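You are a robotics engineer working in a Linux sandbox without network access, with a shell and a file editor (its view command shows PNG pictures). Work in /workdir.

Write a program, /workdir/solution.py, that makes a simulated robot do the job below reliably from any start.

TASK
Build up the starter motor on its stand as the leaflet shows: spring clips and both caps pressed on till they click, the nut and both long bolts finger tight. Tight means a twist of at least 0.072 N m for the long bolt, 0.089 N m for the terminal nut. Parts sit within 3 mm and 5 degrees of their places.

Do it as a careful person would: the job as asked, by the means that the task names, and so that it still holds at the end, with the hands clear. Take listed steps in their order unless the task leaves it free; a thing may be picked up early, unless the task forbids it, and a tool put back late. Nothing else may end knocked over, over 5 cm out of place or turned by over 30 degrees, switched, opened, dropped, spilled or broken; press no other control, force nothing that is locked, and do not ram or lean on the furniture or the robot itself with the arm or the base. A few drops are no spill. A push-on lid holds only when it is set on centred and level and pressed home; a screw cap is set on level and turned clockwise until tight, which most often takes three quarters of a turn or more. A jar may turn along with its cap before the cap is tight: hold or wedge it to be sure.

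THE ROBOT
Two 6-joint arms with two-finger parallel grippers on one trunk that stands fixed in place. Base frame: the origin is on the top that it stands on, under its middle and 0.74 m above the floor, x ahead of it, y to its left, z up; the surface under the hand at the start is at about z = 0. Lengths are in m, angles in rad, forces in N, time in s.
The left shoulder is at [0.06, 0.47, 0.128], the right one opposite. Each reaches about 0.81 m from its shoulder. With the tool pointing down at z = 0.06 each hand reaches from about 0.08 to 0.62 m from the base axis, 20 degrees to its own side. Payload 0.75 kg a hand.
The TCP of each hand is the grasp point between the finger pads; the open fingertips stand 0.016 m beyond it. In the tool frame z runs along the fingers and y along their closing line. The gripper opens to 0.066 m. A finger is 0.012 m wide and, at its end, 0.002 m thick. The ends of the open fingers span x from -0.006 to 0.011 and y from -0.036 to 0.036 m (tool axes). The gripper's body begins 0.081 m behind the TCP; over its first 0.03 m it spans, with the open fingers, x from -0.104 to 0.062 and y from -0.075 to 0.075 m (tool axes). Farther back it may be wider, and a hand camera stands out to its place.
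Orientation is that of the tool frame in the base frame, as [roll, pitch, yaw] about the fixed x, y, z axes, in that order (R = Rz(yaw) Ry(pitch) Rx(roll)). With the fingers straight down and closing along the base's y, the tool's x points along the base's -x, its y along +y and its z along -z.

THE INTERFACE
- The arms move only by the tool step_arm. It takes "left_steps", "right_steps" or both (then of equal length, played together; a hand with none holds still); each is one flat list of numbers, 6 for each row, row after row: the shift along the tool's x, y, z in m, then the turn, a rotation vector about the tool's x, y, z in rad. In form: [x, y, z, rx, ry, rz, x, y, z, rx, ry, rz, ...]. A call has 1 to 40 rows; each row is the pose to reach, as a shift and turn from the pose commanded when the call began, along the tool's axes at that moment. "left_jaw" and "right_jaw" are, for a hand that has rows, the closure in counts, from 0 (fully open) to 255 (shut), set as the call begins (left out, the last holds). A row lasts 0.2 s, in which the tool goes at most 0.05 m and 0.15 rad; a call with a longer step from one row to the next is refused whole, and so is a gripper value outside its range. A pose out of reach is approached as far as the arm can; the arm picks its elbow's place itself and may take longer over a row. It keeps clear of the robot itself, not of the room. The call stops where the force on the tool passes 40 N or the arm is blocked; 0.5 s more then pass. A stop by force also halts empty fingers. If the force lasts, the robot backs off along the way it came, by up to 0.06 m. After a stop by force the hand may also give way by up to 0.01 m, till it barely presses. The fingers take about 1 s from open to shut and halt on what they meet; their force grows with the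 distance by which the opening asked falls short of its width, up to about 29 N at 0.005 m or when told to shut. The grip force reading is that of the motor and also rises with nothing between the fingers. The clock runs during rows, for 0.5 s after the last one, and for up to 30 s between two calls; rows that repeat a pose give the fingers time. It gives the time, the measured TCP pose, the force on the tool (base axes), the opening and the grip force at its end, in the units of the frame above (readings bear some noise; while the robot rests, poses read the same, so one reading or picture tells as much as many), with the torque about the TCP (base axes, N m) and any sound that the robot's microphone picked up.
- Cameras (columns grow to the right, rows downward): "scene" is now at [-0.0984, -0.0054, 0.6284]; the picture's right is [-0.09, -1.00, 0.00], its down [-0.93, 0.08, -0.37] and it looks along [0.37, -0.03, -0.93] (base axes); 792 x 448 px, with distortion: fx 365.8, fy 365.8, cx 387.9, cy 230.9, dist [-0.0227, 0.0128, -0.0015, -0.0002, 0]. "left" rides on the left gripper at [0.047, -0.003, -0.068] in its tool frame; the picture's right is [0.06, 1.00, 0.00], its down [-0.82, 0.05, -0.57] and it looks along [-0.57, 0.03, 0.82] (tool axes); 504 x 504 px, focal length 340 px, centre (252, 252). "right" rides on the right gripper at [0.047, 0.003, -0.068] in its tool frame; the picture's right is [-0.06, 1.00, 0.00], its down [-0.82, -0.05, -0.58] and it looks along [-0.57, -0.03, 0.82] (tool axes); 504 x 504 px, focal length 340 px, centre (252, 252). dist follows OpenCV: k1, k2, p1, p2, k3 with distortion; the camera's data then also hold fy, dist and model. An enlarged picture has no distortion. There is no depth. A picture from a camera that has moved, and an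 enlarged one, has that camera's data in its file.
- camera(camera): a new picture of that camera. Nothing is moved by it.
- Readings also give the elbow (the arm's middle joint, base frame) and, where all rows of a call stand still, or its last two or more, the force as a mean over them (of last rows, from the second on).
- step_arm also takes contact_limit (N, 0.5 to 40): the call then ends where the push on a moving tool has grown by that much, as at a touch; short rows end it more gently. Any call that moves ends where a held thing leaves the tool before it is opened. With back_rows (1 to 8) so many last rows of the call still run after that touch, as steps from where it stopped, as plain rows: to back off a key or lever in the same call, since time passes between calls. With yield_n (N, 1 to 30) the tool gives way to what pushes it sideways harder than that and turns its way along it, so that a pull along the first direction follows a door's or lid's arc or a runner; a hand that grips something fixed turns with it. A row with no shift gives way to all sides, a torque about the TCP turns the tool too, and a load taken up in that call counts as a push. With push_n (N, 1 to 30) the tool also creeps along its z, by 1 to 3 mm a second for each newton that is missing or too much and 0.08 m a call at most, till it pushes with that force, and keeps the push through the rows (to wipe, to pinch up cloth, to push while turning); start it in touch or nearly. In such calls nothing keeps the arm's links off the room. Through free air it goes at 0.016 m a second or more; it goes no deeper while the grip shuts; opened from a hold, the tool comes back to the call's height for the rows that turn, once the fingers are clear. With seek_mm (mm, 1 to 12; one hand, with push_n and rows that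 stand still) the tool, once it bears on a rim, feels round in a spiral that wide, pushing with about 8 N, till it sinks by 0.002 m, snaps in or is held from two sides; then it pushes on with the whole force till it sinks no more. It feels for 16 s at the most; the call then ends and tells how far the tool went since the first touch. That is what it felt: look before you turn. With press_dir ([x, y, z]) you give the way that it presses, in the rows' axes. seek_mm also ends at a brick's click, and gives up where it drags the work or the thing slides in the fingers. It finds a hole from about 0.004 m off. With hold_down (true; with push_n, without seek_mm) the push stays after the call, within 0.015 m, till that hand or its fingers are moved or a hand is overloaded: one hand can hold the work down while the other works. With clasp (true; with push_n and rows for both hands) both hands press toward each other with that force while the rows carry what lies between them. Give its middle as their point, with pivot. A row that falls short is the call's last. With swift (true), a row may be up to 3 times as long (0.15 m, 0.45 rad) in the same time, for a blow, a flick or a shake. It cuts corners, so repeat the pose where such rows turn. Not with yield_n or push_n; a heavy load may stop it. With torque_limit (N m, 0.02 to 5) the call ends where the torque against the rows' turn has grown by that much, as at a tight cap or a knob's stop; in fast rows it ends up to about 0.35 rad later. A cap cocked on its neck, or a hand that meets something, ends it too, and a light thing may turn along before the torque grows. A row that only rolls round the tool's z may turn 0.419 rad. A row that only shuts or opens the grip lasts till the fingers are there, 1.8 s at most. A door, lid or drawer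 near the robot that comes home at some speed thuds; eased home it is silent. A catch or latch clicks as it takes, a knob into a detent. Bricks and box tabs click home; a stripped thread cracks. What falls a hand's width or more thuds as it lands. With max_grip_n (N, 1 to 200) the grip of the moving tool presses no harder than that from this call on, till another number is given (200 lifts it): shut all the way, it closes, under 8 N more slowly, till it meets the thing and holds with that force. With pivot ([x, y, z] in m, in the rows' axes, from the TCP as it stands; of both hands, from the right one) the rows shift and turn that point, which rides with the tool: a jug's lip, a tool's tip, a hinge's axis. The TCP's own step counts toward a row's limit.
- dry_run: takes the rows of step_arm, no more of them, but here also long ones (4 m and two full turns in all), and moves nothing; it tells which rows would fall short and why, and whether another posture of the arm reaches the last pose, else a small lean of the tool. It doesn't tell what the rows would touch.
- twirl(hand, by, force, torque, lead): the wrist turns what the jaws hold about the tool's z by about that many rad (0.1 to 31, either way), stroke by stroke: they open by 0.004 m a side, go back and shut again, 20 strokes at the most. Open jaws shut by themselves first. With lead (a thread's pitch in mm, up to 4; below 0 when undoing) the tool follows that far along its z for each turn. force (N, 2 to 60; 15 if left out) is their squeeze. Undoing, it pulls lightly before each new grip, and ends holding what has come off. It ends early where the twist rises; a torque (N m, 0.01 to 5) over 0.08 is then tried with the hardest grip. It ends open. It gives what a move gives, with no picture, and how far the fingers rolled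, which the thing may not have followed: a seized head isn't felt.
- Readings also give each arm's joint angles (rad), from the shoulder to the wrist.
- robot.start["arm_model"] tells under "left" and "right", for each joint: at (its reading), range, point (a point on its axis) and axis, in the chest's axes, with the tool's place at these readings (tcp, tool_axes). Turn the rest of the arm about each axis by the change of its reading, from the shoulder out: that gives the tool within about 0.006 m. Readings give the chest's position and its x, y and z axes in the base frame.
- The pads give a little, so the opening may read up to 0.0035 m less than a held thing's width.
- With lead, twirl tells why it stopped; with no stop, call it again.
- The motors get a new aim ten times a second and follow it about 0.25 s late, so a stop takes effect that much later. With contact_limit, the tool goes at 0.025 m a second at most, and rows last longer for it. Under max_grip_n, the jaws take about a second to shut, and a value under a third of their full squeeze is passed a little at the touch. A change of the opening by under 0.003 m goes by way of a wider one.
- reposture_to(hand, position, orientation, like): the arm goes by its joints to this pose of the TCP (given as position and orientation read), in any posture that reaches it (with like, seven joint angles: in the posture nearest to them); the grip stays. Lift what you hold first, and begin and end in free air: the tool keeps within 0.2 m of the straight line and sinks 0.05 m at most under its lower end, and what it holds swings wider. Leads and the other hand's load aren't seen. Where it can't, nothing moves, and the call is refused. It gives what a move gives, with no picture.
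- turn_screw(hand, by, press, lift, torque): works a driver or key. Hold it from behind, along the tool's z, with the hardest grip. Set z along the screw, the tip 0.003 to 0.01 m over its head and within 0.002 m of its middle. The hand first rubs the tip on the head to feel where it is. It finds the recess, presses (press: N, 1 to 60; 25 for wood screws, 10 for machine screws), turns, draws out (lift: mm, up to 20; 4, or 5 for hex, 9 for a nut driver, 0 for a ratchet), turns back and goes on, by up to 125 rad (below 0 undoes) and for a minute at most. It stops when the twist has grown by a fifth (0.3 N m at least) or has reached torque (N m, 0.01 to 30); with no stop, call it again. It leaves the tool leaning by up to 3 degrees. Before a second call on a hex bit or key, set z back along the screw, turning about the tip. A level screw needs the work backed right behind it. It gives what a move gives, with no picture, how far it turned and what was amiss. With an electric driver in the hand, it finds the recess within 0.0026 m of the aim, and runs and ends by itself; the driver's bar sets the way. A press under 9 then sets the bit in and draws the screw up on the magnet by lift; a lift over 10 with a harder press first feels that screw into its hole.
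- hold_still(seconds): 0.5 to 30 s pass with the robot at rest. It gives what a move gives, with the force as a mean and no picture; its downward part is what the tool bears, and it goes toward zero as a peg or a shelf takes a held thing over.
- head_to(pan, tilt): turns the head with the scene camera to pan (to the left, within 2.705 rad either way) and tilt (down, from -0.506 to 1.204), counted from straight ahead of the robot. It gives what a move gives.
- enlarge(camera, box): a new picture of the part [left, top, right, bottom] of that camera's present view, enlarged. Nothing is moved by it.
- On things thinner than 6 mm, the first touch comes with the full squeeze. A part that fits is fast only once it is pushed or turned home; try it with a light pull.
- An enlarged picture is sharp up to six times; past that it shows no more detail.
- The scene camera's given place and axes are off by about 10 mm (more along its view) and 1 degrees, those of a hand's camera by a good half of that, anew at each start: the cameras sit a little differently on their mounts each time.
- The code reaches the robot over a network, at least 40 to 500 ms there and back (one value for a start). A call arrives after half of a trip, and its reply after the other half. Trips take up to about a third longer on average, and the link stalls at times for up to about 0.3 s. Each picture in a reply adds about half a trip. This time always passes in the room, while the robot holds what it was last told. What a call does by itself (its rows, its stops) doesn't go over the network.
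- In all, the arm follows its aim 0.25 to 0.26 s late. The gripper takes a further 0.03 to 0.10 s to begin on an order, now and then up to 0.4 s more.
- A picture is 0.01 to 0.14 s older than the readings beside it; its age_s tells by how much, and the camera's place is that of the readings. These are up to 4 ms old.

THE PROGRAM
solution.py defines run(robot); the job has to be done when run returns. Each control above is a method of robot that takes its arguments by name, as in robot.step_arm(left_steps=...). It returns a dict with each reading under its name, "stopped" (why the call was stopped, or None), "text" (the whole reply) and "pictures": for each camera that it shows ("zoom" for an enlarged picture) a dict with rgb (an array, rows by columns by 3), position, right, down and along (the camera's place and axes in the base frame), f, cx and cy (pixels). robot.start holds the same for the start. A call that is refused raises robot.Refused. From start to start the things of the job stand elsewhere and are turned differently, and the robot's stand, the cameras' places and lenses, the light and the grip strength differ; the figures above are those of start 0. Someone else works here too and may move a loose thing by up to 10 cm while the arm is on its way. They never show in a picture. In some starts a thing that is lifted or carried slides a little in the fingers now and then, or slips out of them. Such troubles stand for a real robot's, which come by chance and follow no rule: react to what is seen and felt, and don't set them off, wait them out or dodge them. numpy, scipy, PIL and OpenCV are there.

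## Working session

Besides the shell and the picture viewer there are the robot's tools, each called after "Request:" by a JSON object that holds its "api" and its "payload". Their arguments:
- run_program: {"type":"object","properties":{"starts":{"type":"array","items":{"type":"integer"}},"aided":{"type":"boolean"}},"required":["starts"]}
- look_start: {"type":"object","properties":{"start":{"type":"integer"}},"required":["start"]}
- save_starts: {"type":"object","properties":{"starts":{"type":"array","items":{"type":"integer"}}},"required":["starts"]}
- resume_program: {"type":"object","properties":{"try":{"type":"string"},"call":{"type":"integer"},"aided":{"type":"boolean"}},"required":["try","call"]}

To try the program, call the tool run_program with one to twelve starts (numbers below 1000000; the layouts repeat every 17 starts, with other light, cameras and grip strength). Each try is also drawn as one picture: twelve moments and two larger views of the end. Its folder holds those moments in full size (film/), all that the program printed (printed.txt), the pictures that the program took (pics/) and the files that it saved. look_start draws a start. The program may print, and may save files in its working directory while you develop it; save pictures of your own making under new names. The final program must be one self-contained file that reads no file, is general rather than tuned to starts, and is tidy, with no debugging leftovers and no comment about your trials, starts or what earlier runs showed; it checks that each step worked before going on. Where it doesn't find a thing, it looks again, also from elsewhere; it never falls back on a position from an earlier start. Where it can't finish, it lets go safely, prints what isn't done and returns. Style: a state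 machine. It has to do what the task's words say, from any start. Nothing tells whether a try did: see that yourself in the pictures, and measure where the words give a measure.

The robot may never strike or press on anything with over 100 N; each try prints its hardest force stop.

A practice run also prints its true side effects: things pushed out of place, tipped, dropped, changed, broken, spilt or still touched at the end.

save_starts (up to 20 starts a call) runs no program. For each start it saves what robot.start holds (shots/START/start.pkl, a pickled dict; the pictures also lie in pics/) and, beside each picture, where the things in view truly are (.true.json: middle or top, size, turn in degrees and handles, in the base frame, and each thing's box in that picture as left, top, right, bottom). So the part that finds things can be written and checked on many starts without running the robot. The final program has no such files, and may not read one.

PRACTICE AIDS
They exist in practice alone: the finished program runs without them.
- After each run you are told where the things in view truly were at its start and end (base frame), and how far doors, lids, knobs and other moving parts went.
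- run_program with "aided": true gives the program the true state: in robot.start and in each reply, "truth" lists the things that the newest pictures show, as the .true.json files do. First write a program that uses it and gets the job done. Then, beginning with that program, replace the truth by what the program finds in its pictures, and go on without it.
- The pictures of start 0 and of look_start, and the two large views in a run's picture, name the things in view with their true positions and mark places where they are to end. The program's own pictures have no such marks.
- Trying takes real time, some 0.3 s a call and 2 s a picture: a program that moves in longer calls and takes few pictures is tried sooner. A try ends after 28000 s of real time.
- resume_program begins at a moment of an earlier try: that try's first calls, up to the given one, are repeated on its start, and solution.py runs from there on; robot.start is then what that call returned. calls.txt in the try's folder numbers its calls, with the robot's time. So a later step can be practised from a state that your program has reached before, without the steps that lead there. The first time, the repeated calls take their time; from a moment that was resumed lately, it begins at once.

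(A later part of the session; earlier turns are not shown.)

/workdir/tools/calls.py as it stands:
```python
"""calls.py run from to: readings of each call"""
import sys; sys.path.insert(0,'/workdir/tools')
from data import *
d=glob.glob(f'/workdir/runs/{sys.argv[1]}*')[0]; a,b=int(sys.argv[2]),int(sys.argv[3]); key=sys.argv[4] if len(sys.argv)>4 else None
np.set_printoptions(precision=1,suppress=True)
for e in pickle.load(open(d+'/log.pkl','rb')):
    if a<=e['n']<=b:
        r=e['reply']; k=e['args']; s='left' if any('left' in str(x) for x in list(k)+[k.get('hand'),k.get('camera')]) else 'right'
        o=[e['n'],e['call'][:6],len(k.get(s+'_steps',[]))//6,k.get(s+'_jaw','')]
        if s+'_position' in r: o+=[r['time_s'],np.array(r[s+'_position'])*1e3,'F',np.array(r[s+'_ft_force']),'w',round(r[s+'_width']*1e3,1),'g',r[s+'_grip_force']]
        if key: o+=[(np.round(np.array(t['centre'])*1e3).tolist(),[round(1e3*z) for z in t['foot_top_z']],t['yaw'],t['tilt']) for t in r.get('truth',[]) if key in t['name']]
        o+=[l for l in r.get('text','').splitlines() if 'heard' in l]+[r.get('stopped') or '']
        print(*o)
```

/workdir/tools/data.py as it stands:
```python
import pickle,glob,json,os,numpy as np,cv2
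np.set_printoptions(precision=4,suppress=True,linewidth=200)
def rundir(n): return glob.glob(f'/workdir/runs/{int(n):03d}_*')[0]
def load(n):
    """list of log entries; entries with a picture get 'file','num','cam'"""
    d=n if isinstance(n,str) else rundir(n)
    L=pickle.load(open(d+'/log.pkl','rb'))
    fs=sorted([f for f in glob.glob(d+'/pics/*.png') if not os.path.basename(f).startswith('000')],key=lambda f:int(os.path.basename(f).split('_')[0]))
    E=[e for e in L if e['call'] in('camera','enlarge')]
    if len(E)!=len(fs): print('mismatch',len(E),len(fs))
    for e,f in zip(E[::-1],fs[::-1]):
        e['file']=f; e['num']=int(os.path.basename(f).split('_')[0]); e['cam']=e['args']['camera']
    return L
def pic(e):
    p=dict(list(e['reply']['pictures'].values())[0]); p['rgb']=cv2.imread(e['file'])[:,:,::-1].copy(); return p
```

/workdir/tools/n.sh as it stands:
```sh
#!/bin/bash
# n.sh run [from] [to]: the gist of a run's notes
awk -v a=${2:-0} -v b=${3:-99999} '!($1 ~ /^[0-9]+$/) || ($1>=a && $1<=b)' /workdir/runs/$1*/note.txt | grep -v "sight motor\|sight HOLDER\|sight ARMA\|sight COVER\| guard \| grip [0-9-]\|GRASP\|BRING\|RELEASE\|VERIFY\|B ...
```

Request:
{"api": "run_program", "payload": {"starts": [109,118,117,120,121,122,123,124,125,126,127,128], "aided": false}}

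```text
start 109: the program ran to its end; ended at 1558 s after 794 calls; force stops 0; side effects: none; picture: runs/034_start109/film.png
truly, at the start (base frame, m): drive pinion middle [0.307, 0.183, 0.022], turned -77.0 degrees; round centre plate middle [0.277, 0.301, 0.01], turned -87.0 degrees; field housing middle [0.174, 0.167, 0.032], turned -60.0 degrees; small armature middle [0.26, -0.253, 0.093], turned -90.0 degrees; strapped brush holder middle [0.161, 0.297, 0.008], turned -85.0 degrees; thrust collar middle [0.098, 0.127, 0.004], turned -79.0 degrees; eared end cover middle [0.043, 0.307, 0.023], turned -114.0 degrees; copper brush middle [0.054, -0.148, 0.008], turned -76.0 degrees; copper brush middle [0.255, -0.189, 0.008], turned -71.0 degrees; copper brush middle [0.057, -0.182, 0.008], turned -93.0 degrees; copper brush middle [0.194, -0.271, 0.008], turned -113.0 degrees; spring clip middle [0.048, -0.082, 0.012], turned -85.0 degrees; spring clip middle [0.177, -0.179, 0.012], turned -91.0 degrees; spring clip middle [0.079, -0.297, 0.012], turned -97.0 degrees; spring clip middle [0.201, -0.403, 0.012], turned -65.0 degrees; long bolt middle [0.26, -0.31, 0.063], turned -90.0 degrees
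truly, at the end (base frame, m): field housing middle [0.185, 0.006, 0.114], turned -65.0 degrees; small armature middle [0.185, 0.006, 0.101], turned -90.0 degrees; strapped brush holder middle [0.184, -0.012, 0.149], turned -90.0 degrees; thrust collar middle [0.185, 0.006, 0.173], turned -144.0 degrees; eared end cover middle [0.185, 0.006, 0.172], turned 90.0 degrees; copper brush middle [0.199, -0.009, 0.157], turned -45.0 degrees; copper brush middle [0.17, 0.02, 0.157], turned -45.0 degrees; copper brush middle [0.17, -0.009, 0.157], turned -135.0 degrees; copper brush middle [0.199, 0.021, 0.157], turned 45.0 degrees; spring clip middle [0.169, -0.009, 0.161], turned -136.0 degrees; spring clip middle [0.2, 0.021, 0.161], turned -135.0 degrees; spring clip middle [0.169, 0.021, 0.161], turned 135.0 degrees; spring clip middle [0.2, -0.009, 0.161], turned -45.0 degrees; long bolt middle [0.142, 0.005, 0.132], turned -89.0 degrees; long bolt middle [0.228, 0.005, 0.132], turned -176.0 degrees; terminal nut middle [0.185, -0.057, 0.155], turned -164.0 degrees
Trouble: the field housing is not where it was.
The motor is built up.

start 118: the program ran to its end; ended at 1396 s after 793 calls; force stops 0; side effects: none; picture: runs/034_start118/film.png
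truly, at the start (base frame, m): drive pinion middle [0.306, 0.091, 0.022], turned -109.0 degrees; round centre plate middle [0.3, 0.305, 0.01], turned -95.0 degrees; field housing middle [0.135, 0.164, 0.032], turned -104.0 degrees; small armature middle [0.26, -0.253, 0.093], turned -90.0 degrees; strapped brush holder middle [0.165, 0.302, 0.008], turned -90.0 degrees; thrust collar middle [0.033, 0.105, 0.004], turned -77.0 degrees; eared end cover middle [0.045, 0.311, 0.023], turned -111.0 degrees; copper brush middle [0.155, -0.135, 0.008], turned -93.0 degrees; copper brush middle [0.136, -0.179, 0.008], turned -124.0 degrees; copper brush middle [0.201, -0.314, 0.008], turned -61.0 degrees; copper brush middle [0.039, -0.289, 0.008], turned -102.0 degrees; spring clip middle [0.017, -0.126, 0.012], turned -101.0 degrees; spring clip middle [0.004, -0.2, 0.012], turned -67.0 degrees; spring clip middle [0.206, -0.159, 0.012], turned -125.0 degrees; spring clip middle [0.128, -0.367, 0.012], turned -98.0 degrees; long bolt middle [0.26, -0.31, 0.063], turned -90.0 degrees
truly, at the end (base frame, m): drive pinion middle [0.185, 0.005, 0.056], turned -134.0 degrees; field housing middle [0.185, 0.005, 0.114], turned -102.0 degrees; small armature middle [0.185, 0.005, 0.101], turned -68.0 degrees; strapped brush holder middle [0.185, -0.013, 0.149], turned -90.0 degrees; thrust collar middle [0.185, 0.005, 0.173], turned -111.0 degrees; eared end cover middle [0.185, 0.005, 0.172], turned 90.0 degrees; copper brush middle [0.2, -0.01, 0.157], turned -45.0 degrees; copper brush middle [0.199, 0.019, 0.157], turned -135.0 degrees; copper brush middle [0.171, -0.01, 0.157], turned -136.0 degrees; copper brush middle [0.171, 0.02, 0.157], turned 135.0 degrees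; spring clip middle [0.2, 0.02, 0.161], turned -135.0 degrees; spring clip middle [0.17, 0.02, 0.161], turned 135.0 degrees; spring clip middle [0.17, -0.01, 0.161], turned -136.0 degrees; spring clip middle [0.2, -0.01, 0.161], turned -45.0 degrees; long bolt middle [0.142, 0.005, 0.132], turned -111.0 degrees; long bolt middle [0.228, 0.005, 0.132], turned -130.0 degrees
Trouble: the fingers slipped off the long bolt.
The motor is built up.

start 117: the program ran to its end; ended at 1717 s after 841 calls; force stops 0; side effects: none; picture: runs/034_start117/film.png
truly, at the start (base frame, m): drive pinion middle [0.323, 0.034, 0.022], turned -87.0 degrees; round centre plate middle [0.282, 0.231, 0.01], turned -121.0 degrees; field housing middle [0.126, 0.135, 0.032], turned -87.0 degrees; small armature middle [0.26, -0.253, 0.093], turned -90.0 degrees; strapped brush holder middle [0.155, 0.249, 0.008], turned -90.0 degrees; thrust collar middle [0.034, 0.111, 0.004], turned -76.0 degrees; eared end cover middle [0.033, 0.281, 0.023], turned -95.0 degrees; copper brush middle [0.195, -0.24, 0.008], turned -126.0 degrees; copper brush middle [0.197, -0.289, 0.008], turned -85.0 degrees; copper brush middle [0.234, -0.188, 0.008], turned -62.0 degrees; copper brush middle [0.194, -0.322, 0.008], turned -83.0 degrees; spring clip middle [0.102, -0.193, 0.012], turned -119.0 degrees; spring clip middle [0.077, -0.107, 0.012], turned -82.0 degrees; spring clip middle [0.035, -0.279, 0.012], turned -75.0 degrees; spring clip middle [0.071, -0.267, 0.012], turned -66.0 degrees; long bolt middle [0.26, -0.31, 0.063], turned -90.0 degrees
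truly, at the end (base frame, m): drive pinion middle [0.185, 0.005, 0.056], turned -112.0 degrees; round centre plate middle [0.185, 0.005, 0.088], turned -152.0 degrees; field housing middle [0.186, 0.004, 0.114], turned -88.0 degrees; small armature middle [0.185, 0.005, 0.101], turned -59.0 degrees; strapped brush holder middle [0.185, -0.013, 0.149], turned -90.0 degrees; thrust collar middle [0.185, 0.004, 0.173], turned -115.0 degrees; eared end cover middle [0.185, 0.004, 0.172], turned -90.0 degrees; copper brush middle [0.199, 0.02, 0.157], turned 45.0 degrees; copper brush middle [0.171, -0.01, 0.157], turned -136.0 degrees; copper brush middle [0.171, 0.019, 0.157], turned -45.0 degrees; copper brush middle [0.2, -0.009, 0.157], turned -45.0 degrees; spring clip middle [0.2, 0.02, 0.161], turned 45.0 degrees; spring clip middle [0.17, 0.02, 0.161], turned 135.0 degrees; spring clip middle [0.2, -0.01, 0.161], turned -45.0 degrees; spring clip middle [0.17, -0.01, 0.161], turned -136.0 degrees; long bolt middle [0.228, 0.005, 0.132], turned -125.0 degrees
Trouble: the fingers missed the brush.
Trouble: the fingers missed the brush.
Trouble: the fingers missed the brush.
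Trouble: the fingers missed the brush.
Trouble: the fingers missed the brush.
Trouble: the fingers missed the brush.
The motor is built up.

start 120: the program ran to its end; ended at 1348 s after 777 calls; force stops 0; side effects: none; picture: runs/034_start120/film.png
truly, at the start (base frame, m): drive pinion middle [0.257, 0.17, 0.022], turned -73.0 degrees; round centre plate middle [0.367, 0.274, 0.01], turned -84.0 degrees; field housing middle [0.158, 0.142, 0.032], turned -91.0 degrees; small armature middle [0.26, -0.253, 0.093], turned -90.0 degrees; strapped brush holder middle [0.165, 0.311, 0.008], turned -84.0 degrees; thrust collar middle [-0.004, 0.076, 0.004], turned -67.0 degrees; eared end cover middle [0.044, 0.286, 0.023], turned -96.0 degrees; copper brush middle [0.197, -0.233, 0.008], turned -78.0 degrees; copper brush middle [0.085, -0.149, 0.008], turned -93.0 degrees; copper brush middle [0.164, -0.302, 0.008], turned -46.0 degrees; copper brush middle [0.116, -0.37, 0.008], turned -108.0 degrees; spring clip middle [0.178, -0.153, 0.012], turned -48.0 degrees; spring clip middle [0.158, -0.198, 0.012], turned -55.0 degrees; spring clip middle [0.124, -0.337, 0.012], turned -106.0 degrees; spring clip middle [0.176, -0.4, 0.012], turned -127.0 degrees; long bolt middle [0.26, -0.31, 0.063], turned -90.0 degrees
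truly, at the end (base frame, m): drive pinion middle [0.185, 0.005, 0.056], turned -103.0 degrees; round centre plate middle [0.185, 0.005, 0.088], turned -147.0 degrees; field housing middle [0.185, 0.004, 0.114], turned -95.0 degrees; small armature middle [0.185, 0.005, 0.101], turned -62.0 degrees; strapped brush holder middle [0.185, -0.013, 0.149], turned -90.0 degrees; thrust collar middle [0.185, 0.005, 0.173], turned -157.0 degrees; eared end cover middle [0.185, 0.005, 0.172], turned -90.0 degrees; copper brush middle [0.171, -0.009, 0.157], turned -136.0 degrees; copper brush middle [0.171, 0.02, 0.157], turned 135.0 degrees; copper brush middle [0.199, 0.019, 0.157], turned 45.0 degrees; copper brush middle [0.2, -0.01, 0.157], turned -45.0 degrees; spring clip middle [0.2, 0.02, 0.161], turned -134.0 degrees; spring clip middle [0.17, 0.02, 0.161], turned 135.0 degrees; spring clip middle [0.17, -0.01, 0.161], turned -135.0 degrees; spring clip middle [0.2, -0.01, 0.161], turned -45.0 degrees; long bolt middle [0.142, 0.005, 0.132], turned -72.0 degrees
The motor is built up.

start 121: the program ran to its end; ended at 1248 s after 805 calls; force stops 0; side effects: none; picture: runs/034_start121/film.png
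truly, at the start (base frame, m): drive pinion middle [0.287, 0.109, 0.022], turned -53.0 degrees; round centre plate middle [0.154, 0.176, 0.01], turned -66.0 degrees; field housing middle [0.057, 0.093, 0.032], turned -89.0 degrees; small armature middle [0.26, -0.253, 0.093], turned -90.0 degrees; strapped brush holder middle [0.166, 0.315, 0.008], turned -91.0 degrees; thrust collar middle [0.021, 0.176, 0.004], turned -123.0 degrees; eared end cover middle [0.033, 0.252, 0.023], turned -94.0 degrees; copper brush middle [0.133, -0.158, 0.008], turned -118.0 degrees; copper brush middle [0.027, -0.112, 0.008], turned -101.0 degrees; copper brush middle [0.055, -0.233, 0.008], turned -118.0 degrees; copper brush middle [0.193, -0.251, 0.008], turned -64.0 degrees; spring clip middle [0.2, -0.157, 0.012], turned -104.0 degrees; spring clip middle [0.107, -0.199, 0.012], turned -80.0 degrees; spring clip middle [0.145, -0.276, 0.012], turned -85.0 degrees; spring clip middle [0.013, -0.21, 0.012], turned -127.0 degrees; long bolt middle [0.26, -0.31, 0.063], turned -90.0 degrees
truly, at the end (base frame, m): field housing middle [0.184, 0.004, 0.114], turned -54.0 degrees; small armature middle [0.184, 0.004, 0.101], turned -59.0 degrees; strapped brush holder middle [0.184, -0.013, 0.149], turned -90.0 degrees; thrust collar middle [0.184, 0.004, 0.173], turned -125.0 degrees; eared end cover middle [0.185, 0.005, 0.172], turned -90.0 degrees; copper brush middle [0.17, 0.02, 0.157], turned -45.0 degrees; copper brush middle [0.198, 0.019, 0.157], turned -135.0 degrees; copper brush middle [0.17, -0.009, 0.157], turned -136.0 degrees; copper brush middle [0.2, -0.01, 0.157], turned -45.0 degrees; spring clip middle [0.169, 0.02, 0.161], turned 135.0 degrees; spring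 clip middle [0.2, 0.02, 0.161], turned 45.0 degrees; spring clip middle [0.169, -0.01, 0.161], turned -135.0 degrees; spring clip middle [0.2, -0.01, 0.161], turned -45.0 degrees; long bolt middle [0.142, 0.005, 0.132], turned -68.0 degrees; long bolt middle [0.228, 0.005, 0.132], turned -134.0 degrees; terminal nut middle [0.185, -0.057, 0.155], turned -167.0 degrees
Trouble: the end cover is no longer in the hand.
Trouble: the end cover is not where it was.
The motor is built up.

start 122: the program ran to its end; ended at 1256 s after 777 calls; force stops 0; side effects: none; picture: runs/034_start122/film.png
truly, at the start (base frame, m): drive pinion middle [0.262, 0.168, 0.022], turned -78.0 degrees; round centre plate middle [0.381, 0.244, 0.01], turned -119.0 degrees; field housing middle [0.178, 0.181, 0.032], turned -89.0 degrees; small armature middle [0.26, -0.253, 0.093], turned -90.0 degrees; strapped brush holder middle [0.168, 0.289, 0.008], turned -86.0 degrees; thrust collar middle [0.002, 0.153, 0.004], turned -69.0 degrees; eared end cover middle [0.04, 0.292, 0.023], turned -97.0 degrees; copper brush middle [0.044, -0.144, 0.008], turned -68.0 degrees; copper brush middle [0.171, -0.214, 0.008], turned -83.0 degrees; copper brush middle [0.176, -0.265, 0.008], turned -102.0 degrees; copper brush middle [0.135, -0.292, 0.008], turned -95.0 degrees; spring clip middle [0.13, -0.22, 0.012], turned -77.0 degrees; spring clip middle [0.106, -0.178, 0.012], turned -102.0 degrees; spring clip middle [0.073, -0.302, 0.012], turned -59.0 degrees; spring clip middle [0.186, -0.363, 0.012], turned -74.0 degrees; long bolt middle [0.26, -0.31, 0.063], turned -90.0 degrees
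truly, at the end (base frame, m): drive pinion middle [0.184, 0.005, 0.056], turned -112.0 degrees; round centre plate middle [0.184, 0.004, 0.088], turned -174.0 degrees; field housing middle [0.184, 0.005, 0.114], turned -94.0 degrees; small armature middle [0.184, 0.005, 0.101], turned -50.0 degrees; strapped brush holder middle [0.184, -0.013, 0.149], turned -90.0 degrees; thrust collar middle [0.184, 0.005, 0.173], turned -71.0 degrees; eared end cover middle [0.185, 0.005, 0.172], turned -90.0 degrees; copper brush middle [0.17, -0.009, 0.157], turned 45.0 degrees; copper brush middle [0.199, -0.009, 0.157], turned -45.0 degrees; copper brush middle [0.17, 0.019, 0.157], turned 135.0 degrees; copper brush middle [0.197, 0.019, 0.157], turned 45.0 degrees; spring clip middle [0.169, -0.01, 0.161], turned -136.0 degrees; spring clip middle [0.2, -0.01, 0.161], turned -45.0 degrees; spring clip middle [0.169, 0.021, 0.161], turned 135.0 degrees; spring clip middle [0.2, 0.021, 0.161], turned 45.0 degrees; long bolt middle [0.142, 0.005, 0.132], turned -123.0 degrees
Trouble: the drive pinion is not where it was.
The motor is built up.

start 123: the program ran to its end; ended at 1284 s after 772 calls; force stops 0; side effects: none; picture: runs/034_start123/film.png
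truly, at the start (base frame, m): drive pinion middle [0.348, 0.055, 0.022], turned -119.0 degrees; round centre plate middle [0.279, 0.264, 0.01], turned -67.0 degrees; field housing middle [0.186, 0.17, 0.032], turned -91.0 degrees; small armature middle [0.26, -0.253, 0.093], turned -90.0 degrees; strapped brush holder middle [0.167, 0.335, 0.008], turned -94.0 degrees; thrust collar middle [0.042, 0.084, 0.004], turned -90.0 degrees; eared end cover middle [0.032, 0.309, 0.023], turned -85.0 degrees; copper brush middle [0.285, -0.184, 0.008], turned -127.0 degrees; copper brush middle [0.209, -0.143, 0.008], turned -82.0 degrees; copper brush middle [0.162, -0.178, 0.008], turned -97.0 degrees; copper brush middle [0.055, -0.314, 0.008], turned -89.0 degrees; spring clip middle [0.049, -0.055, 0.012], turned -96.0 degrees; spring clip middle [0.033, -0.209, 0.012], turned -93.0 degrees; spring clip middle [-0.014, -0.221, 0.012], turned -109.0 degrees; spring clip middle [0.145, -0.279, 0.012], turned -104.0 degrees; long bolt middle [0.26, -0.31, 0.063], turned -90.0 degrees
truly, at the end (base frame, m): drive pinion middle [0.185, 0.006, 0.056], turned -128.0 degrees; round centre plate middle [0.185, 0.006, 0.088], turned -127.0 degrees; field housing middle [0.185, 0.006, 0.114], turned -93.0 degrees; small armature middle [0.185, 0.005, 0.101], turned -88.0 degrees; strapped brush holder middle [0.185, -0.013, 0.149], turned -90.0 degrees; thrust collar middle [0.185, 0.005, 0.173], turned 160.0 degrees; eared end cover middle [0.185, 0.005, 0.172], turned 91.0 degrees; copper brush middle [0.172, -0.007, 0.157], turned -135.0 degrees; copper brush middle [0.2, -0.009, 0.157], turned -44.0 degrees; copper brush middle [0.171, 0.018, 0.157], turned -44.0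 degrees; copper brush middle [0.199, 0.019, 0.157], turned 45.0 degrees; spring clip middle [0.2, -0.01, 0.161], turned -44.0 degrees; spring clip middle [0.17, 0.021, 0.161], turned 135.0 degrees; spring clip middle [0.2, 0.021, 0.161], turned 45.0 degrees; spring clip middle [0.17, -0.01, 0.161], turned -135.0 degrees; long bolt middle [0.228, 0.005, 0.132], turned -101.0 degrees
The motor is built up.

start 124: the program ran to its end; ended at 1152 s after 711 calls; force stops 0; side effects: none; picture: runs/034_start124/film.png
truly, at the start (base frame, m): drive pinion middle [0.357, 0.16, 0.022], turned -87.0 degrees; round centre plate middle [0.276, 0.193, 0.01], turned -112.0 degrees; field housing middle [0.184, 0.152, 0.032], turned -90.0 degrees; small armature middle [0.26, -0.253, 0.093], turned -90.0 degrees; strapped brush holder middle [0.162, 0.297, 0.008], turned -85.0 degrees; thrust collar middle [0.089, 0.211, 0.004], turned -78.0 degrees; eared end cover middle [0.046, 0.302, 0.023], turned -89.0 degrees; copper brush middle [0.248, -0.175, 0.008], turned -61.0 degrees; copper brush middle [0.033, -0.135, 0.008], turned -65.0 degrees; copper brush middle [0.193, -0.2, 0.008], turned -73.0 degrees; copper brush middle [0.197, -0.252, 0.008], turned -64.0 degrees; spring clip middle [-0.014, -0.116, 0.012], turned -53.0 degrees; spring clip middle [0.021, -0.191, 0.012], turned -88.0 degrees; spring clip middle [0.165, -0.249, 0.012], turned -79.0 degrees; spring clip middle [0.067, -0.321, 0.012], turned -104.0 degrees; long bolt middle [0.26, -0.31, 0.063], turned -90.0 degrees
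truly, at the end (base frame, m): drive pinion middle [0.185, 0.005, 0.056], turned -140.0 degrees; round centre plate middle [0.186, 0.005, 0.088], turned -149.0 degrees; field housing middle [0.186, 0.005, 0.114], turned -92.0 degrees; small armature middle [0.185, 0.005, 0.101], turned -58.0 degrees; strapped brush holder middle [0.185, -0.012, 0.149], turned -90.0 degrees; thrust collar middle [0.185, 0.005, 0.173], turned -59.0 degrees; eared end cover middle [0.185, 0.005, 0.172], turned 90.0 degrees; copper brush middle [0.172, 0.02, 0.157], turned -45.0 degrees; copper brush middle [0.199, 0.02, 0.157], turned -135.0 degrees; copper brush middle [0.171, -0.009, 0.157], turned 45.0 degrees; copper brush middle [0.2, -0.009, 0.157], turned 135.0 degrees; spring clip middle [0.2, -0.009, 0.161], turned 134.0 degrees; spring clip middle [0.2, 0.021, 0.161], turned 45.0 degrees; spring clip middle [0.17, -0.009, 0.161], turned -136.0 degrees; spring clip middle [0.17, 0.021, 0.161], turned 135.0 degrees; long bolt middle [0.228, 0.005, 0.132], turned -99.0 degrees
The motor is built up.

start 125: the program ran to its end; ended at 1161 s after 707 calls; force stops 0; side effects: none; picture: runs/034_start125/film.png
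truly, at the start (base frame, m): drive pinion middle [0.298, 0.153, 0.022], turned -77.0 degrees; round centre plate middle [0.28, 0.286, 0.01], turned -101.0 degrees; field housing middle [0.193, 0.15, 0.032], turned -93.0 degrees; small armature middle [0.26, -0.253, 0.093], turned -90.0 degrees; strapped brush holder middle [0.16, 0.312, 0.008], turned -95.0 degrees; thrust collar middle [0.037, 0.103, 0.004], turned -66.0 degrees; eared end cover middle [0.028, 0.272, 0.023], turned -90.0 degrees; copper brush middle [0.119, -0.218, 0.008], turned -101.0 degrees; copper brush middle [0.049, -0.252, 0.008], turned -65.0 degrees; copper brush middle [0.188, -0.209, 0.008], turned -58.0 degrees; copper brush middle [0.164, -0.244, 0.008], turned -53.0 degrees; spring clip middle [0.192, -0.146, 0.012], turned -52.0 degrees; spring clip middle [0.181, -0.292, 0.012], turned -52.0 degrees; spring clip middle [0.017, -0.261, 0.012], turned -97.0 degrees; spring clip middle [0.086, -0.223, 0.012], turned -133.0 degrees; long bolt middle [0.26, -0.31, 0.063], turned -90.0 degrees
truly, at the end (base frame, m): field housing middle [0.185, 0.005, 0.114], turned -98.0 degrees; small armature middle [0.185, 0.005, 0.101], turned -59.0 degrees; strapped brush holder middle [0.186, -0.013, 0.149], turned -90.0 degrees; thrust collar middle [0.185, 0.006, 0.173], turned 170.0 degrees; eared end cover middle [0.185, 0.005, 0.172], turned -91.0 degrees; copper brush middle [0.172, -0.008, 0.157], turned -135.0 degrees; copper brush middle [0.2, -0.009, 0.157], turned -44.0 degrees; copper brush middle [0.171, 0.02, 0.157], turned 135.0 degrees; copper brush middle [0.2, 0.02, 0.157], turned 45.0 degrees; spring clip middle [0.201, -0.01, 0.161], turned 135.0 degrees; spring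 clip middle [0.17, -0.01, 0.161], turned -136.0 degrees; spring clip middle [0.17, 0.021, 0.161], turned 135.0 degrees; spring clip middle [0.201, 0.021, 0.161], turned 45.0 degrees; long bolt middle [0.142, 0.005, 0.132], turned -75.0 degrees; long bolt middle [0.228, 0.005, 0.132], turned -149.0 degrees; terminal nut middle [0.185, -0.057, 0.155], turned -167.0 degrees
Trouble: the left arm stopped short: stopped in row 5 (left hand): the held thing left the tool; the commanded pose is now the measured one.
The motor is built up.

start 126: the program ran to its end; ended at 1296 s after 773 calls; force stops 0; side effects: none; picture: runs/034_start126/film.png
truly, at the start (base frame, m): drive pinion middle [0.307, 0.183, 0.022], turned -77.0 degrees; round centre plate middle [0.277, 0.301, 0.01], turned -87.0 degrees; field housing middle [0.174, 0.167, 0.032], turned -60.0 degrees; small armature middle [0.26, -0.253, 0.093], turned -90.0 degrees; strapped brush holder middle [0.161, 0.297, 0.008], turned -85.0 degrees; thrust collar middle [0.098, 0.127, 0.004], turned -79.0 degrees; eared end cover middle [0.043, 0.307, 0.023], turned -114.0 degrees; copper brush middle [0.054, -0.148, 0.008], turned -76.0 degrees; copper brush middle [0.255, -0.189, 0.008], turned -71.0 degrees; copper brush middle [0.057, -0.182, 0.008], turned -93.0 degrees; copper brush middle [0.194, -0.271, 0.008], turned -113.0 degrees; spring clip middle [0.048, -0.082, 0.012], turned -85.0 degrees; spring clip middle [0.177, -0.179, 0.012], turned -91.0 degrees; spring clip middle [0.079, -0.297, 0.012], turned -97.0 degrees; spring clip middle [0.201, -0.403, 0.012], turned -65.0 degrees; long bolt middle [0.26, -0.31, 0.063], turned -90.0 degrees
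truly, at the end (base frame, m): field housing middle [0.186, 0.006, 0.114], turned -68.0 degrees; small armature middle [0.186, 0.005, 0.101], turned -69.0 degrees; strapped brush holder middle [0.185, -0.012, 0.149], turned -90.0 degrees; thrust collar middle [0.186, 0.005, 0.173], turned -22.0 degrees; eared end cover middle [0.185, 0.005, 0.172], turned 90.0 degrees; copper brush middle [0.2, -0.008, 0.157], turned -45.0 degrees; copper brush middle [0.172, 0.021, 0.157], turned -45.0 degrees; copper brush middle [0.172, -0.009, 0.157], turned -135.0 degrees; copper brush middle [0.2, 0.02, 0.157], turned 45.0 degrees; spring clip middle [0.17, 0.021, 0.161], turned 136.0 degrees; spring clip middle [0.17, -0.009, 0.161], turned 45.0 degrees; spring clip middle [0.201, 0.021, 0.161], turned 45.0 degrees; spring clip middle [0.201, -0.01, 0.161], turned -45.0 degrees; long bolt middle [0.142, 0.005, 0.132], turned -86.0 degrees; long bolt middle [0.228, 0.005, 0.132], turned 162.0 degrees; terminal nut middle [0.185, -0.057, 0.155], turned -167.0 degrees
The motor is built up.

start 127: the program ran to its end; ended at 1223 s after 761 calls; force stops 0; side effects: none; picture: runs/034_start127/film.png
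truly, at the start (base frame, m): drive pinion middle [0.243, 0.161, 0.022], turned -97.0 degrees; round centre plate middle [0.322, 0.256, 0.01], turned -70.0 degrees; field housing middle [0.157, 0.153, 0.032], turned -117.0 degrees; small armature middle [0.26, -0.253, 0.093], turned -90.0 degrees; strapped brush holder middle [0.161, 0.297, 0.008], turned -85.0 degrees; thrust collar middle [0.084, 0.053, 0.004], turned -90.0 degrees; eared end cover middle [0.036, 0.241, 0.023], turned -102.0 degrees; copper brush middle [0.184, -0.184, 0.008], turned -95.0 degrees; copper brush middle [0.047, -0.154, 0.008], turned -129.0 degrees; copper brush middle [0.183, -0.256, 0.008], turned -69.0 degrees; copper brush middle [0.175, -0.315, 0.008], turned -73.0 degrees; spring clip middle [0.04, -0.115, 0.012], turned -99.0 degrees; spring clip middle [0.154, -0.212, 0.012], turned -48.0 degrees; spring clip middle [0.159, -0.347, 0.012], turned -117.0 degrees; spring clip middle [0.083, -0.222, 0.012], turned -78.0 degrees; long bolt middle [0.26, -0.31, 0.063], turned -90.0 degrees
truly, at the end (base frame, m): round centre plate middle [0.184, 0.005, 0.088], turned -40.0 degrees; field housing middle [0.183, 0.005, 0.114], turned -153.0 degrees; small armature middle [0.184, 0.005, 0.101], turned -49.0 degrees; strapped brush holder middle [0.184, -0.012, 0.149], turned -90.0 degrees; thrust collar middle [0.184, 0.005, 0.173], turned -114.0 degrees; eared end cover middle [0.185, 0.005, 0.172], turned -91.0 degrees; copper brush middle [0.17, 0.021, 0.157], turned -45.0 degrees; copper brush middle [0.17, -0.008, 0.157], turned -136.0 degrees; copper brush middle [0.198, 0.02, 0.157], turned 45.0 degrees; copper brush middle [0.199, -0.009, 0.157], turned -45.0 degrees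; spring clip middle [0.169, -0.009, 0.161], turned 44.0 degrees; spring clip middle [0.199, -0.009, 0.161], turned -45.0 degrees; spring clip middle [0.199, 0.021, 0.161], turned 44.0 degrees; spring clip middle [0.169, 0.021, 0.161], turned 135.0 degrees; long bolt middle [0.228, 0.005, 0.132], turned -98.0 degrees; long bolt middle [0.142, 0.005, 0.132], turned -132.0 degrees
Trouble: the centre plate is not where it was.
Trouble: the centre plate is not where it was.
Trouble: the centre plate is not where it was.
Trouble: the field housing is not where it was.
Trouble: the field housing is not where it was.
The motor is built up.

start 128: the program ran to its end; ended at 1364 s after 733 calls; force stops 0; side effects: none; picture: runs/034_start128/film.png
truly, at the start (base frame, m): drive pinion middle [0.278, 0.13, 0.022], turned -76.0 degrees; round centre plate middle [0.266, 0.281, 0.01], turned -86.0 degrees; field housing middle [0.196, 0.159, 0.032], turned -100.0 degrees; small armature middle [0.26, -0.253, 0.093], turned -90.0 degrees; strapped brush holder middle [0.161, 0.297, 0.008], turned -85.0 degrees; thrust collar middle [0.054, 0.16, 0.004], turned -87.0 degrees; eared end cover middle [0.048, 0.248, 0.023], turned -102.0 degrees; copper brush middle [0.143, -0.207, 0.008], turned -136.0 degrees; copper brush middle [0.185, -0.187, 0.008], turned -94.0 degrees; copper brush middle [0.204, -0.158, 0.008], turned -51.0 degrees; copper brush middle [0.164, -0.274, 0.008], turned -87.0 degrees; spring clip middle [0.126, -0.147, 0.012], turned -84.0 degrees; spring clip middle [0.033, -0.191, 0.012], turned -85.0 degrees; spring clip middle [0.095, -0.276, 0.012], turned -87.0 degrees; spring clip middle [0.188, -0.326, 0.012],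 turned -70.0 degrees; long bolt middle [0.26, -0.31, 0.063], turned -90.0 degrees
truly, at the end (base frame, m): drive pinion middle [0.185, 0.005, 0.056], turned -113.0 degrees; round centre plate middle [0.185, 0.005, 0.088], turned -143.0 degrees; field housing middle [0.185, 0.005, 0.114], turned -106.0 degrees; small armature middle [0.185, 0.005, 0.101], turned -54.0 degrees; strapped brush holder middle [0.185, -0.012, 0.149], turned -90.0 degrees; thrust collar middle [0.185, 0.005, 0.173], turned -90.0 degrees; eared end cover middle [0.185, 0.005, 0.172], turned -90.0 degrees; copper brush middle [0.2, 0.02, 0.157], turned 45.0 degrees; copper brush middle [0.199, -0.009, 0.157], turned 135.0 degrees; copper brush middle [0.171, -0.009, 0.157], turned 45.0 degrees; copper brush middle [0.17, 0.021, 0.157], turned -45.0 degrees; spring clip middle [0.169, -0.009, 0.161], turned -135.0 degrees; spring clip middle [0.2, 0.021, 0.161], turned 45.0 degrees; spring clip middle [0.2, -0.009, 0.161], turned -45.0 degrees; spring clip middle [0.169, 0.021, 0.161], turned -45.0 degrees; long bolt middle [0.228, 0.005, 0.132], turned -109.0 degrees
The motor is built up.
```

```bash
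cd /workdir; n=$(grep -m1 "missed the brush" runs/034_start117/note.txt | awk '{print $1}'); tools/n.sh 034_start117 $((n-8)) $((n+150)) | cut -c1-210 | grep -v "^[0-9]* held\|^[0-9]* stage\|^[0-9]* entry\|SURVEY$\|^[0-9]* survey"; python tools/calls.py 034_start117 $((n-4)) $((n+1))
```

```text
279 grips -26.8 right 2.0 66.0 True
281 sight BRUSH 0.45 80 [-4.8 -2.4 0.7 0.1 1.8 5. ] | part [5.2 1.6 0.2 -0.1 -1.2 -5.3] [17.6 18.4 139.4] 47
284 lowered [0.6 -0.1 -2.5]
285 grasped 11.8 | trouble the fingers missed the brush | [562s] RECOVER
289 [566s] INSPECT
291 inspected 0.7 64 [-0.2 -1.3 -8.6 1. 1.3 8. ] | inspected 0.5 108 [-0.1 2.4 -2.7 0.5 1.1 3.1] | [571s] PLAN
295 grips -24.5 right 1.6 66.0 True
297 sight BRUSH 0.49 73 [-3.6 -2.1 1.4 2.4 -0.2 3.2] | part [4.3 1.7 0.2 -1.4 0.9 -7. ] [17.2 17.9 140.4] 46
300 lowered [-0.2 0.1 -2.2]
301 grasped 11.5 | trouble the fingers missed the brush | [615s] RECOVER
305 [619s] INSPECT
307 inspected 0.7 58 [-0.4 -1.1 -8.9 0.8 1.2 7.5] | inspected 0.6 148 [3.4 -10.8 15.8 14.1 3.3 2.8] | [624s] PLAN
311 grips -25.3 right 1.4 66.0 True
313 sight BRUSH 0.52 55 [-4.7 -2.5 0.7 0.3 0.9 1.8] | part [5. 1.7 0.2 -0.3 -0.2 -8.2] [17.3 18.4 140. ] 44
316 lowered [-0. -0.4 -0.7]
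317 grasped 11.6 | trouble the fingers missed the brush | [672s] RECOVER
321 [676s] INSPECT
323 inspected 0.7 61 [-0.3 -1.2 -8.8 0.3 1.4 8.7] | inspected 0.5 121 [-0.1 -0.5 -1. -5.5 0.6 8.1] | [681s] PLAN
327 grips -25.0 right 1.4 28 True
329 sight BRUSH 0.44 86 [-4.4 -1.6 1. -0.1 0.1 4.6] | part [4.7 0.8 0.3 0.2 0.1 -5.5] [17.9 17.6 140.1] 48
332 lowered [0.4 0.2 -1.4]
333 grasped 11.7 | trouble the fingers missed the brush | [724s] RECOVER
337 [729s] INSPECT
339 inspected 0.6 64 [-0.3 -1.2 -8.7 0.3 1.3 9. ] | inspected 0.5 129 [0.4 -2. 5.8 3.9 0.3 6.8] | [733s] PLAN
343 grips -24.7 right 1.3 28 True
345 sight BRUSH 0.45 75 [-4.6 -2.2 0.2 -1.4 -0.3 5.1] | part [4.8 1.2 0.1 0.9 0.3 -5. ] [17.6 18. 140.1] 49
348 lowered [-0.1 0.2 -0.7]
349 grasped 12.2 | trouble the fingers missed the brush | [780s] RECOVER
353 [785s] INSPECT
355 inspected 0.7 65 [-0.1 -1.4 -8.2 0.8 1.3 7.1] | inspected 0.5 133 [0.4 -2.5 4.5 -1. 1. 7.7] | [790s] PLAN
359 grips -23.9 left 1.5 28 True
361 sight BRUSH 0.42 62 [-2.4 2.5 1.4 -0.6 -0.8 -4.3] | part [-3.1 2.4 0.2 -0.1 -0.6 -4.3] [12.2 12.5 140.9] 47
364 lowered [-0.7 0.1 0.4]
365 grasped 11.9 | trouble the fingers missed the brush | [829s] RECOVER
369 [833s] INSPECT
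373 inspected 0.5 199 [-0.2 0.7 -0.1 0.7 -0.9 0.1] | inspected 0.5 202 [-0. 0.6 0. 0. -1.3 -0.5] | [840s] CHOOSE brush
374 [846s] EXAMINE | [846s] PLAN
375 grips 10.9 right 0.0 28 True
377 sight BRUSH 0.64 121 [0.5 -0.4 -0.6 -0.1 0. 7.4] | part [-0.2 0.4 -0. 0. -0. -2.9] [48.4 -193.4 -0. ] 118
380 lowered [0.3 0.6 -0. ]
381 grasped 7.0
382 [860s] SIZE_UP
390 pushed 0.0 [-0.5 0. -0.1]
394 sight BRUSH 0.56 100 [1.2 -0.9 1.9 -1.6 -0.9 -0.5] | verify felt [0.5 -0.1 0.1 -0.1 -0.1 -0.1] seen [0.2 0.7 -0.1 0.8 0.1 -0.4] | [877s] CHOOSE brush | [877s] EXAMINE | [877s] PLAN
395 grips 2.9 right 11.5 22 False
397 sight BRUSH 0.77 118 [-0.2 0.3 0.3 -0.3 0. -13.8] | part [-0.1 0.1 0. -0. 0. -3.8] [11.8 -293.8 0. ] 95
400 lowered [0. 0.2 -0. ]
401 grasped 10.7
402 [893s] SET_DOWN
403 landing [157.5 -241.4 26. ] 11.5 0.3
407 lowered [-0.3 0.6 -0.3]
411 [911s] EXAMINE
413 lies 0/-51:0.78x147 90/121:0.44x147 90/-59:0.36x147 90/159:0.37x147 90/-21:0.37x147 180/125:0.78x147 0/-49:0.77x147 | sight BRUSH 0.75 147 [-0.5 -0.2 -2.2 0.1 0.1 -9.7] | part [0. 0. 0. 0. 0. 0.] [-25.3 -24
414 grips 13.5 right 0.0 28 True
416 sight BRUSH 0.64 114 [1. 0.3 -0.3 0.1 -0. 8.3] | part [-1.1 -0.1 -0. -0. -0. -2.1] [-24.6 -244.3 -0.1] 119
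419 lowered [0.2 -0.4 0.3]
420 grasped 6.9
421 [932s] SIZE_UP
433 sight BRUSH 0.62 118 [-1.5 0.1 1.9 0.5 -0.2 -0.4] | verify felt [-0.3 -0.5 0.5 -0.3 -0.4 -180. ] seen [-0.5 -0.4 -0.4 0.1 -0.4 179.7] | [949s] CHOOSE brush | [949s] EXAMINE | [949s] PLAN
281 camera 0  
282 step_a 4  557.6 [208.6  21.1 176.3] F [ 8.2 25.3  6.7] w 66.2 g 0.1 
283 step_a 3  559.0 [210.2  20.2 168.3] F [1.4 7.4 2. ] w 66.2 g 0.0 
284 step_a 3  560.5 [208.6  21.  166.2] F [ 3.7 11.   6.6] w 66.2 g 0.1 
285 step_a 1 255 562.0 [209.8  20.2 165. ] F [2.3 8.1 0.9] w 11.8 g 30.7 
286 camera 0  
```

```bash
cd /workdir && n=$(grep -m1 "not where" runs/034_start127/note.txt | awk '{print $1}'); tools/n.sh 034_start127 $((n-6)) $((n+110)) | cut -c1-210 | grep -v "^[0-9]* held\|^[0-9]* stage\|^[0-9]* entry\|SURVEY$"
```

```text
43 sight PINION 0.65 285 [0. 0.1 -0.6 0.1 -0.6 -0. ] | verify felt [1.1 0.2 -0.1 -0.1 -0.3 -30. ] seen [-0. 0.1 -0.6 -0.1 -0.6 -30. ] | [69s] CHOOSE centre plate | [69s] EXAMINE | [69s] PLAN
44 grips 13.5 left 0.0 41 True
46 sight PLATE 0.4 405 [4.9 -1.5 0.5 0.1 -0. 0.8] | trouble the centre plate is not where it was | [75s] RECOVER
54 survey [] | [80s] CHOOSE centre plate | [80s] EXAMINE | [80s] PLAN
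55 grips 13.5 left 0.0 41 True
57 sight PLATE 0.41 411 [4.2 -1.6 0.7 0.1 -0.1 -2.9] | trouble the centre plate is not where it was | [94s] RECOVER
65 survey [] | [99s] CHOOSE centre plate | [99s] EXAMINE | [99s] PLAN
66 grips 13.5 left 0.0 41 True
68 sight PLATE 0.37 400 [5.7 -1.9 -0. 0. -0.2 -7.9] | trouble the centre plate is not where it was | [113s] RECOVER
76 survey [] | [118s] CHOOSE centre plate | [118s] EXAMINE | [118s] PLAN
77 grips 13.5 left 0.0 41 True
79 sight PLATE 0.43 416 [4. -1.1 0.6 0.1 -0.1 2.1] | part [3.6 -1.1 0.1 0. -0. 0. ] [140.2 250.3 0.1] 2
82 lowered [-0.4 -0.5 -0.8]
83 grasped 18.4
84 [139s] SIZE_UP
94 sight PLATE 0.55 369 [-0.4 0.2 -0.6 -0.2 0.1 -0. ] | verify felt [0.1 -0.3 0.8 -0.5 0.2 29.7] seen [-0.4 -0. -0.6 -0.2 0.1 29.7] | [150s] CHOOSE field housing | [150s] EXAMINE | [150s] PLAN
95 grips 13.5 left 0.0 30 True
97 sight HOUSING 0.4 247 [2. -1.8 0.2 0. -0.3 -3.5] | trouble the field housing is not where it was | [155s] RECOVER
105 survey [] | [160s] CHOOSE field housing | [160s] EXAMINE
107 lies 0/-137:0.74x317 89/13:0.24x219 89/-122:0.30x252 0/-138:0.75x317 | sight HOUSING 0.74 317 [-0.1 -0. -0.7 0.2 -0.2 -0.7] | part [0. 0. 0. 0. 0. 0.] [-27.4 147.7 -0.1] 3 | [172s] PLAN
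108 grips 13.5 left 0.1 30 True
110 sight HOUSING 0.32 249 [1.5 -1.2 0.2 0.3 -0.2 2.8] | trouble the field housing is not where it was | [178s] RECOVER
118 survey [] | [184s] CHOOSE field housing | [184s] EXAMINE
120 lies 0/147:0.74x318 90/147:0.39x252 91/-90:0.31x219 0/146:0.75x317 | sight HOUSING 0.72 318 [-0.1 -0.1 1.6 -0.1 -0.1 0.1] | part [0. 0. 0. 0. 0. 0.] [-25.4 147. 0.3] 4 | [196s] PLAN
121 grips 13.5 left 0.0 30 True
123 sight HOUSING 0.72 250 [-0.4 -0.4 0.3 0. -0.1 0.4] | part [-0.5 -0.4 0.1 0. -0. -0. ] [-25.9 146.6 0.4] 4
126 lowered [-0.5 0.4 -0.3]
127 grasped 9.4
128 [210s] SIZE_UP
138 pushed 11.5 [-2. -0.8 0. ]
144 sight HOUSING 0.7 244 [-1.4 -0.4 -0.3 0.1 -0.1 -0. ] | verify felt [-0.9 -0.1 0.2 -0. 0.1 -29.9] seen [-1.2 0.3 -0.3 0.1 -0.2 -29.9] | [227s] CHOOSE armature
147 fingers fingers 0.93 110 [2.7 1.1 -3.8 -0.6 -0.3 -0.6]
149 fingers fingers 0.83 110 [1. 0.9 -1.4 -0.7 -0.1 -0.6]
156 [252s] EXAMINE | [252s] PLAN
```

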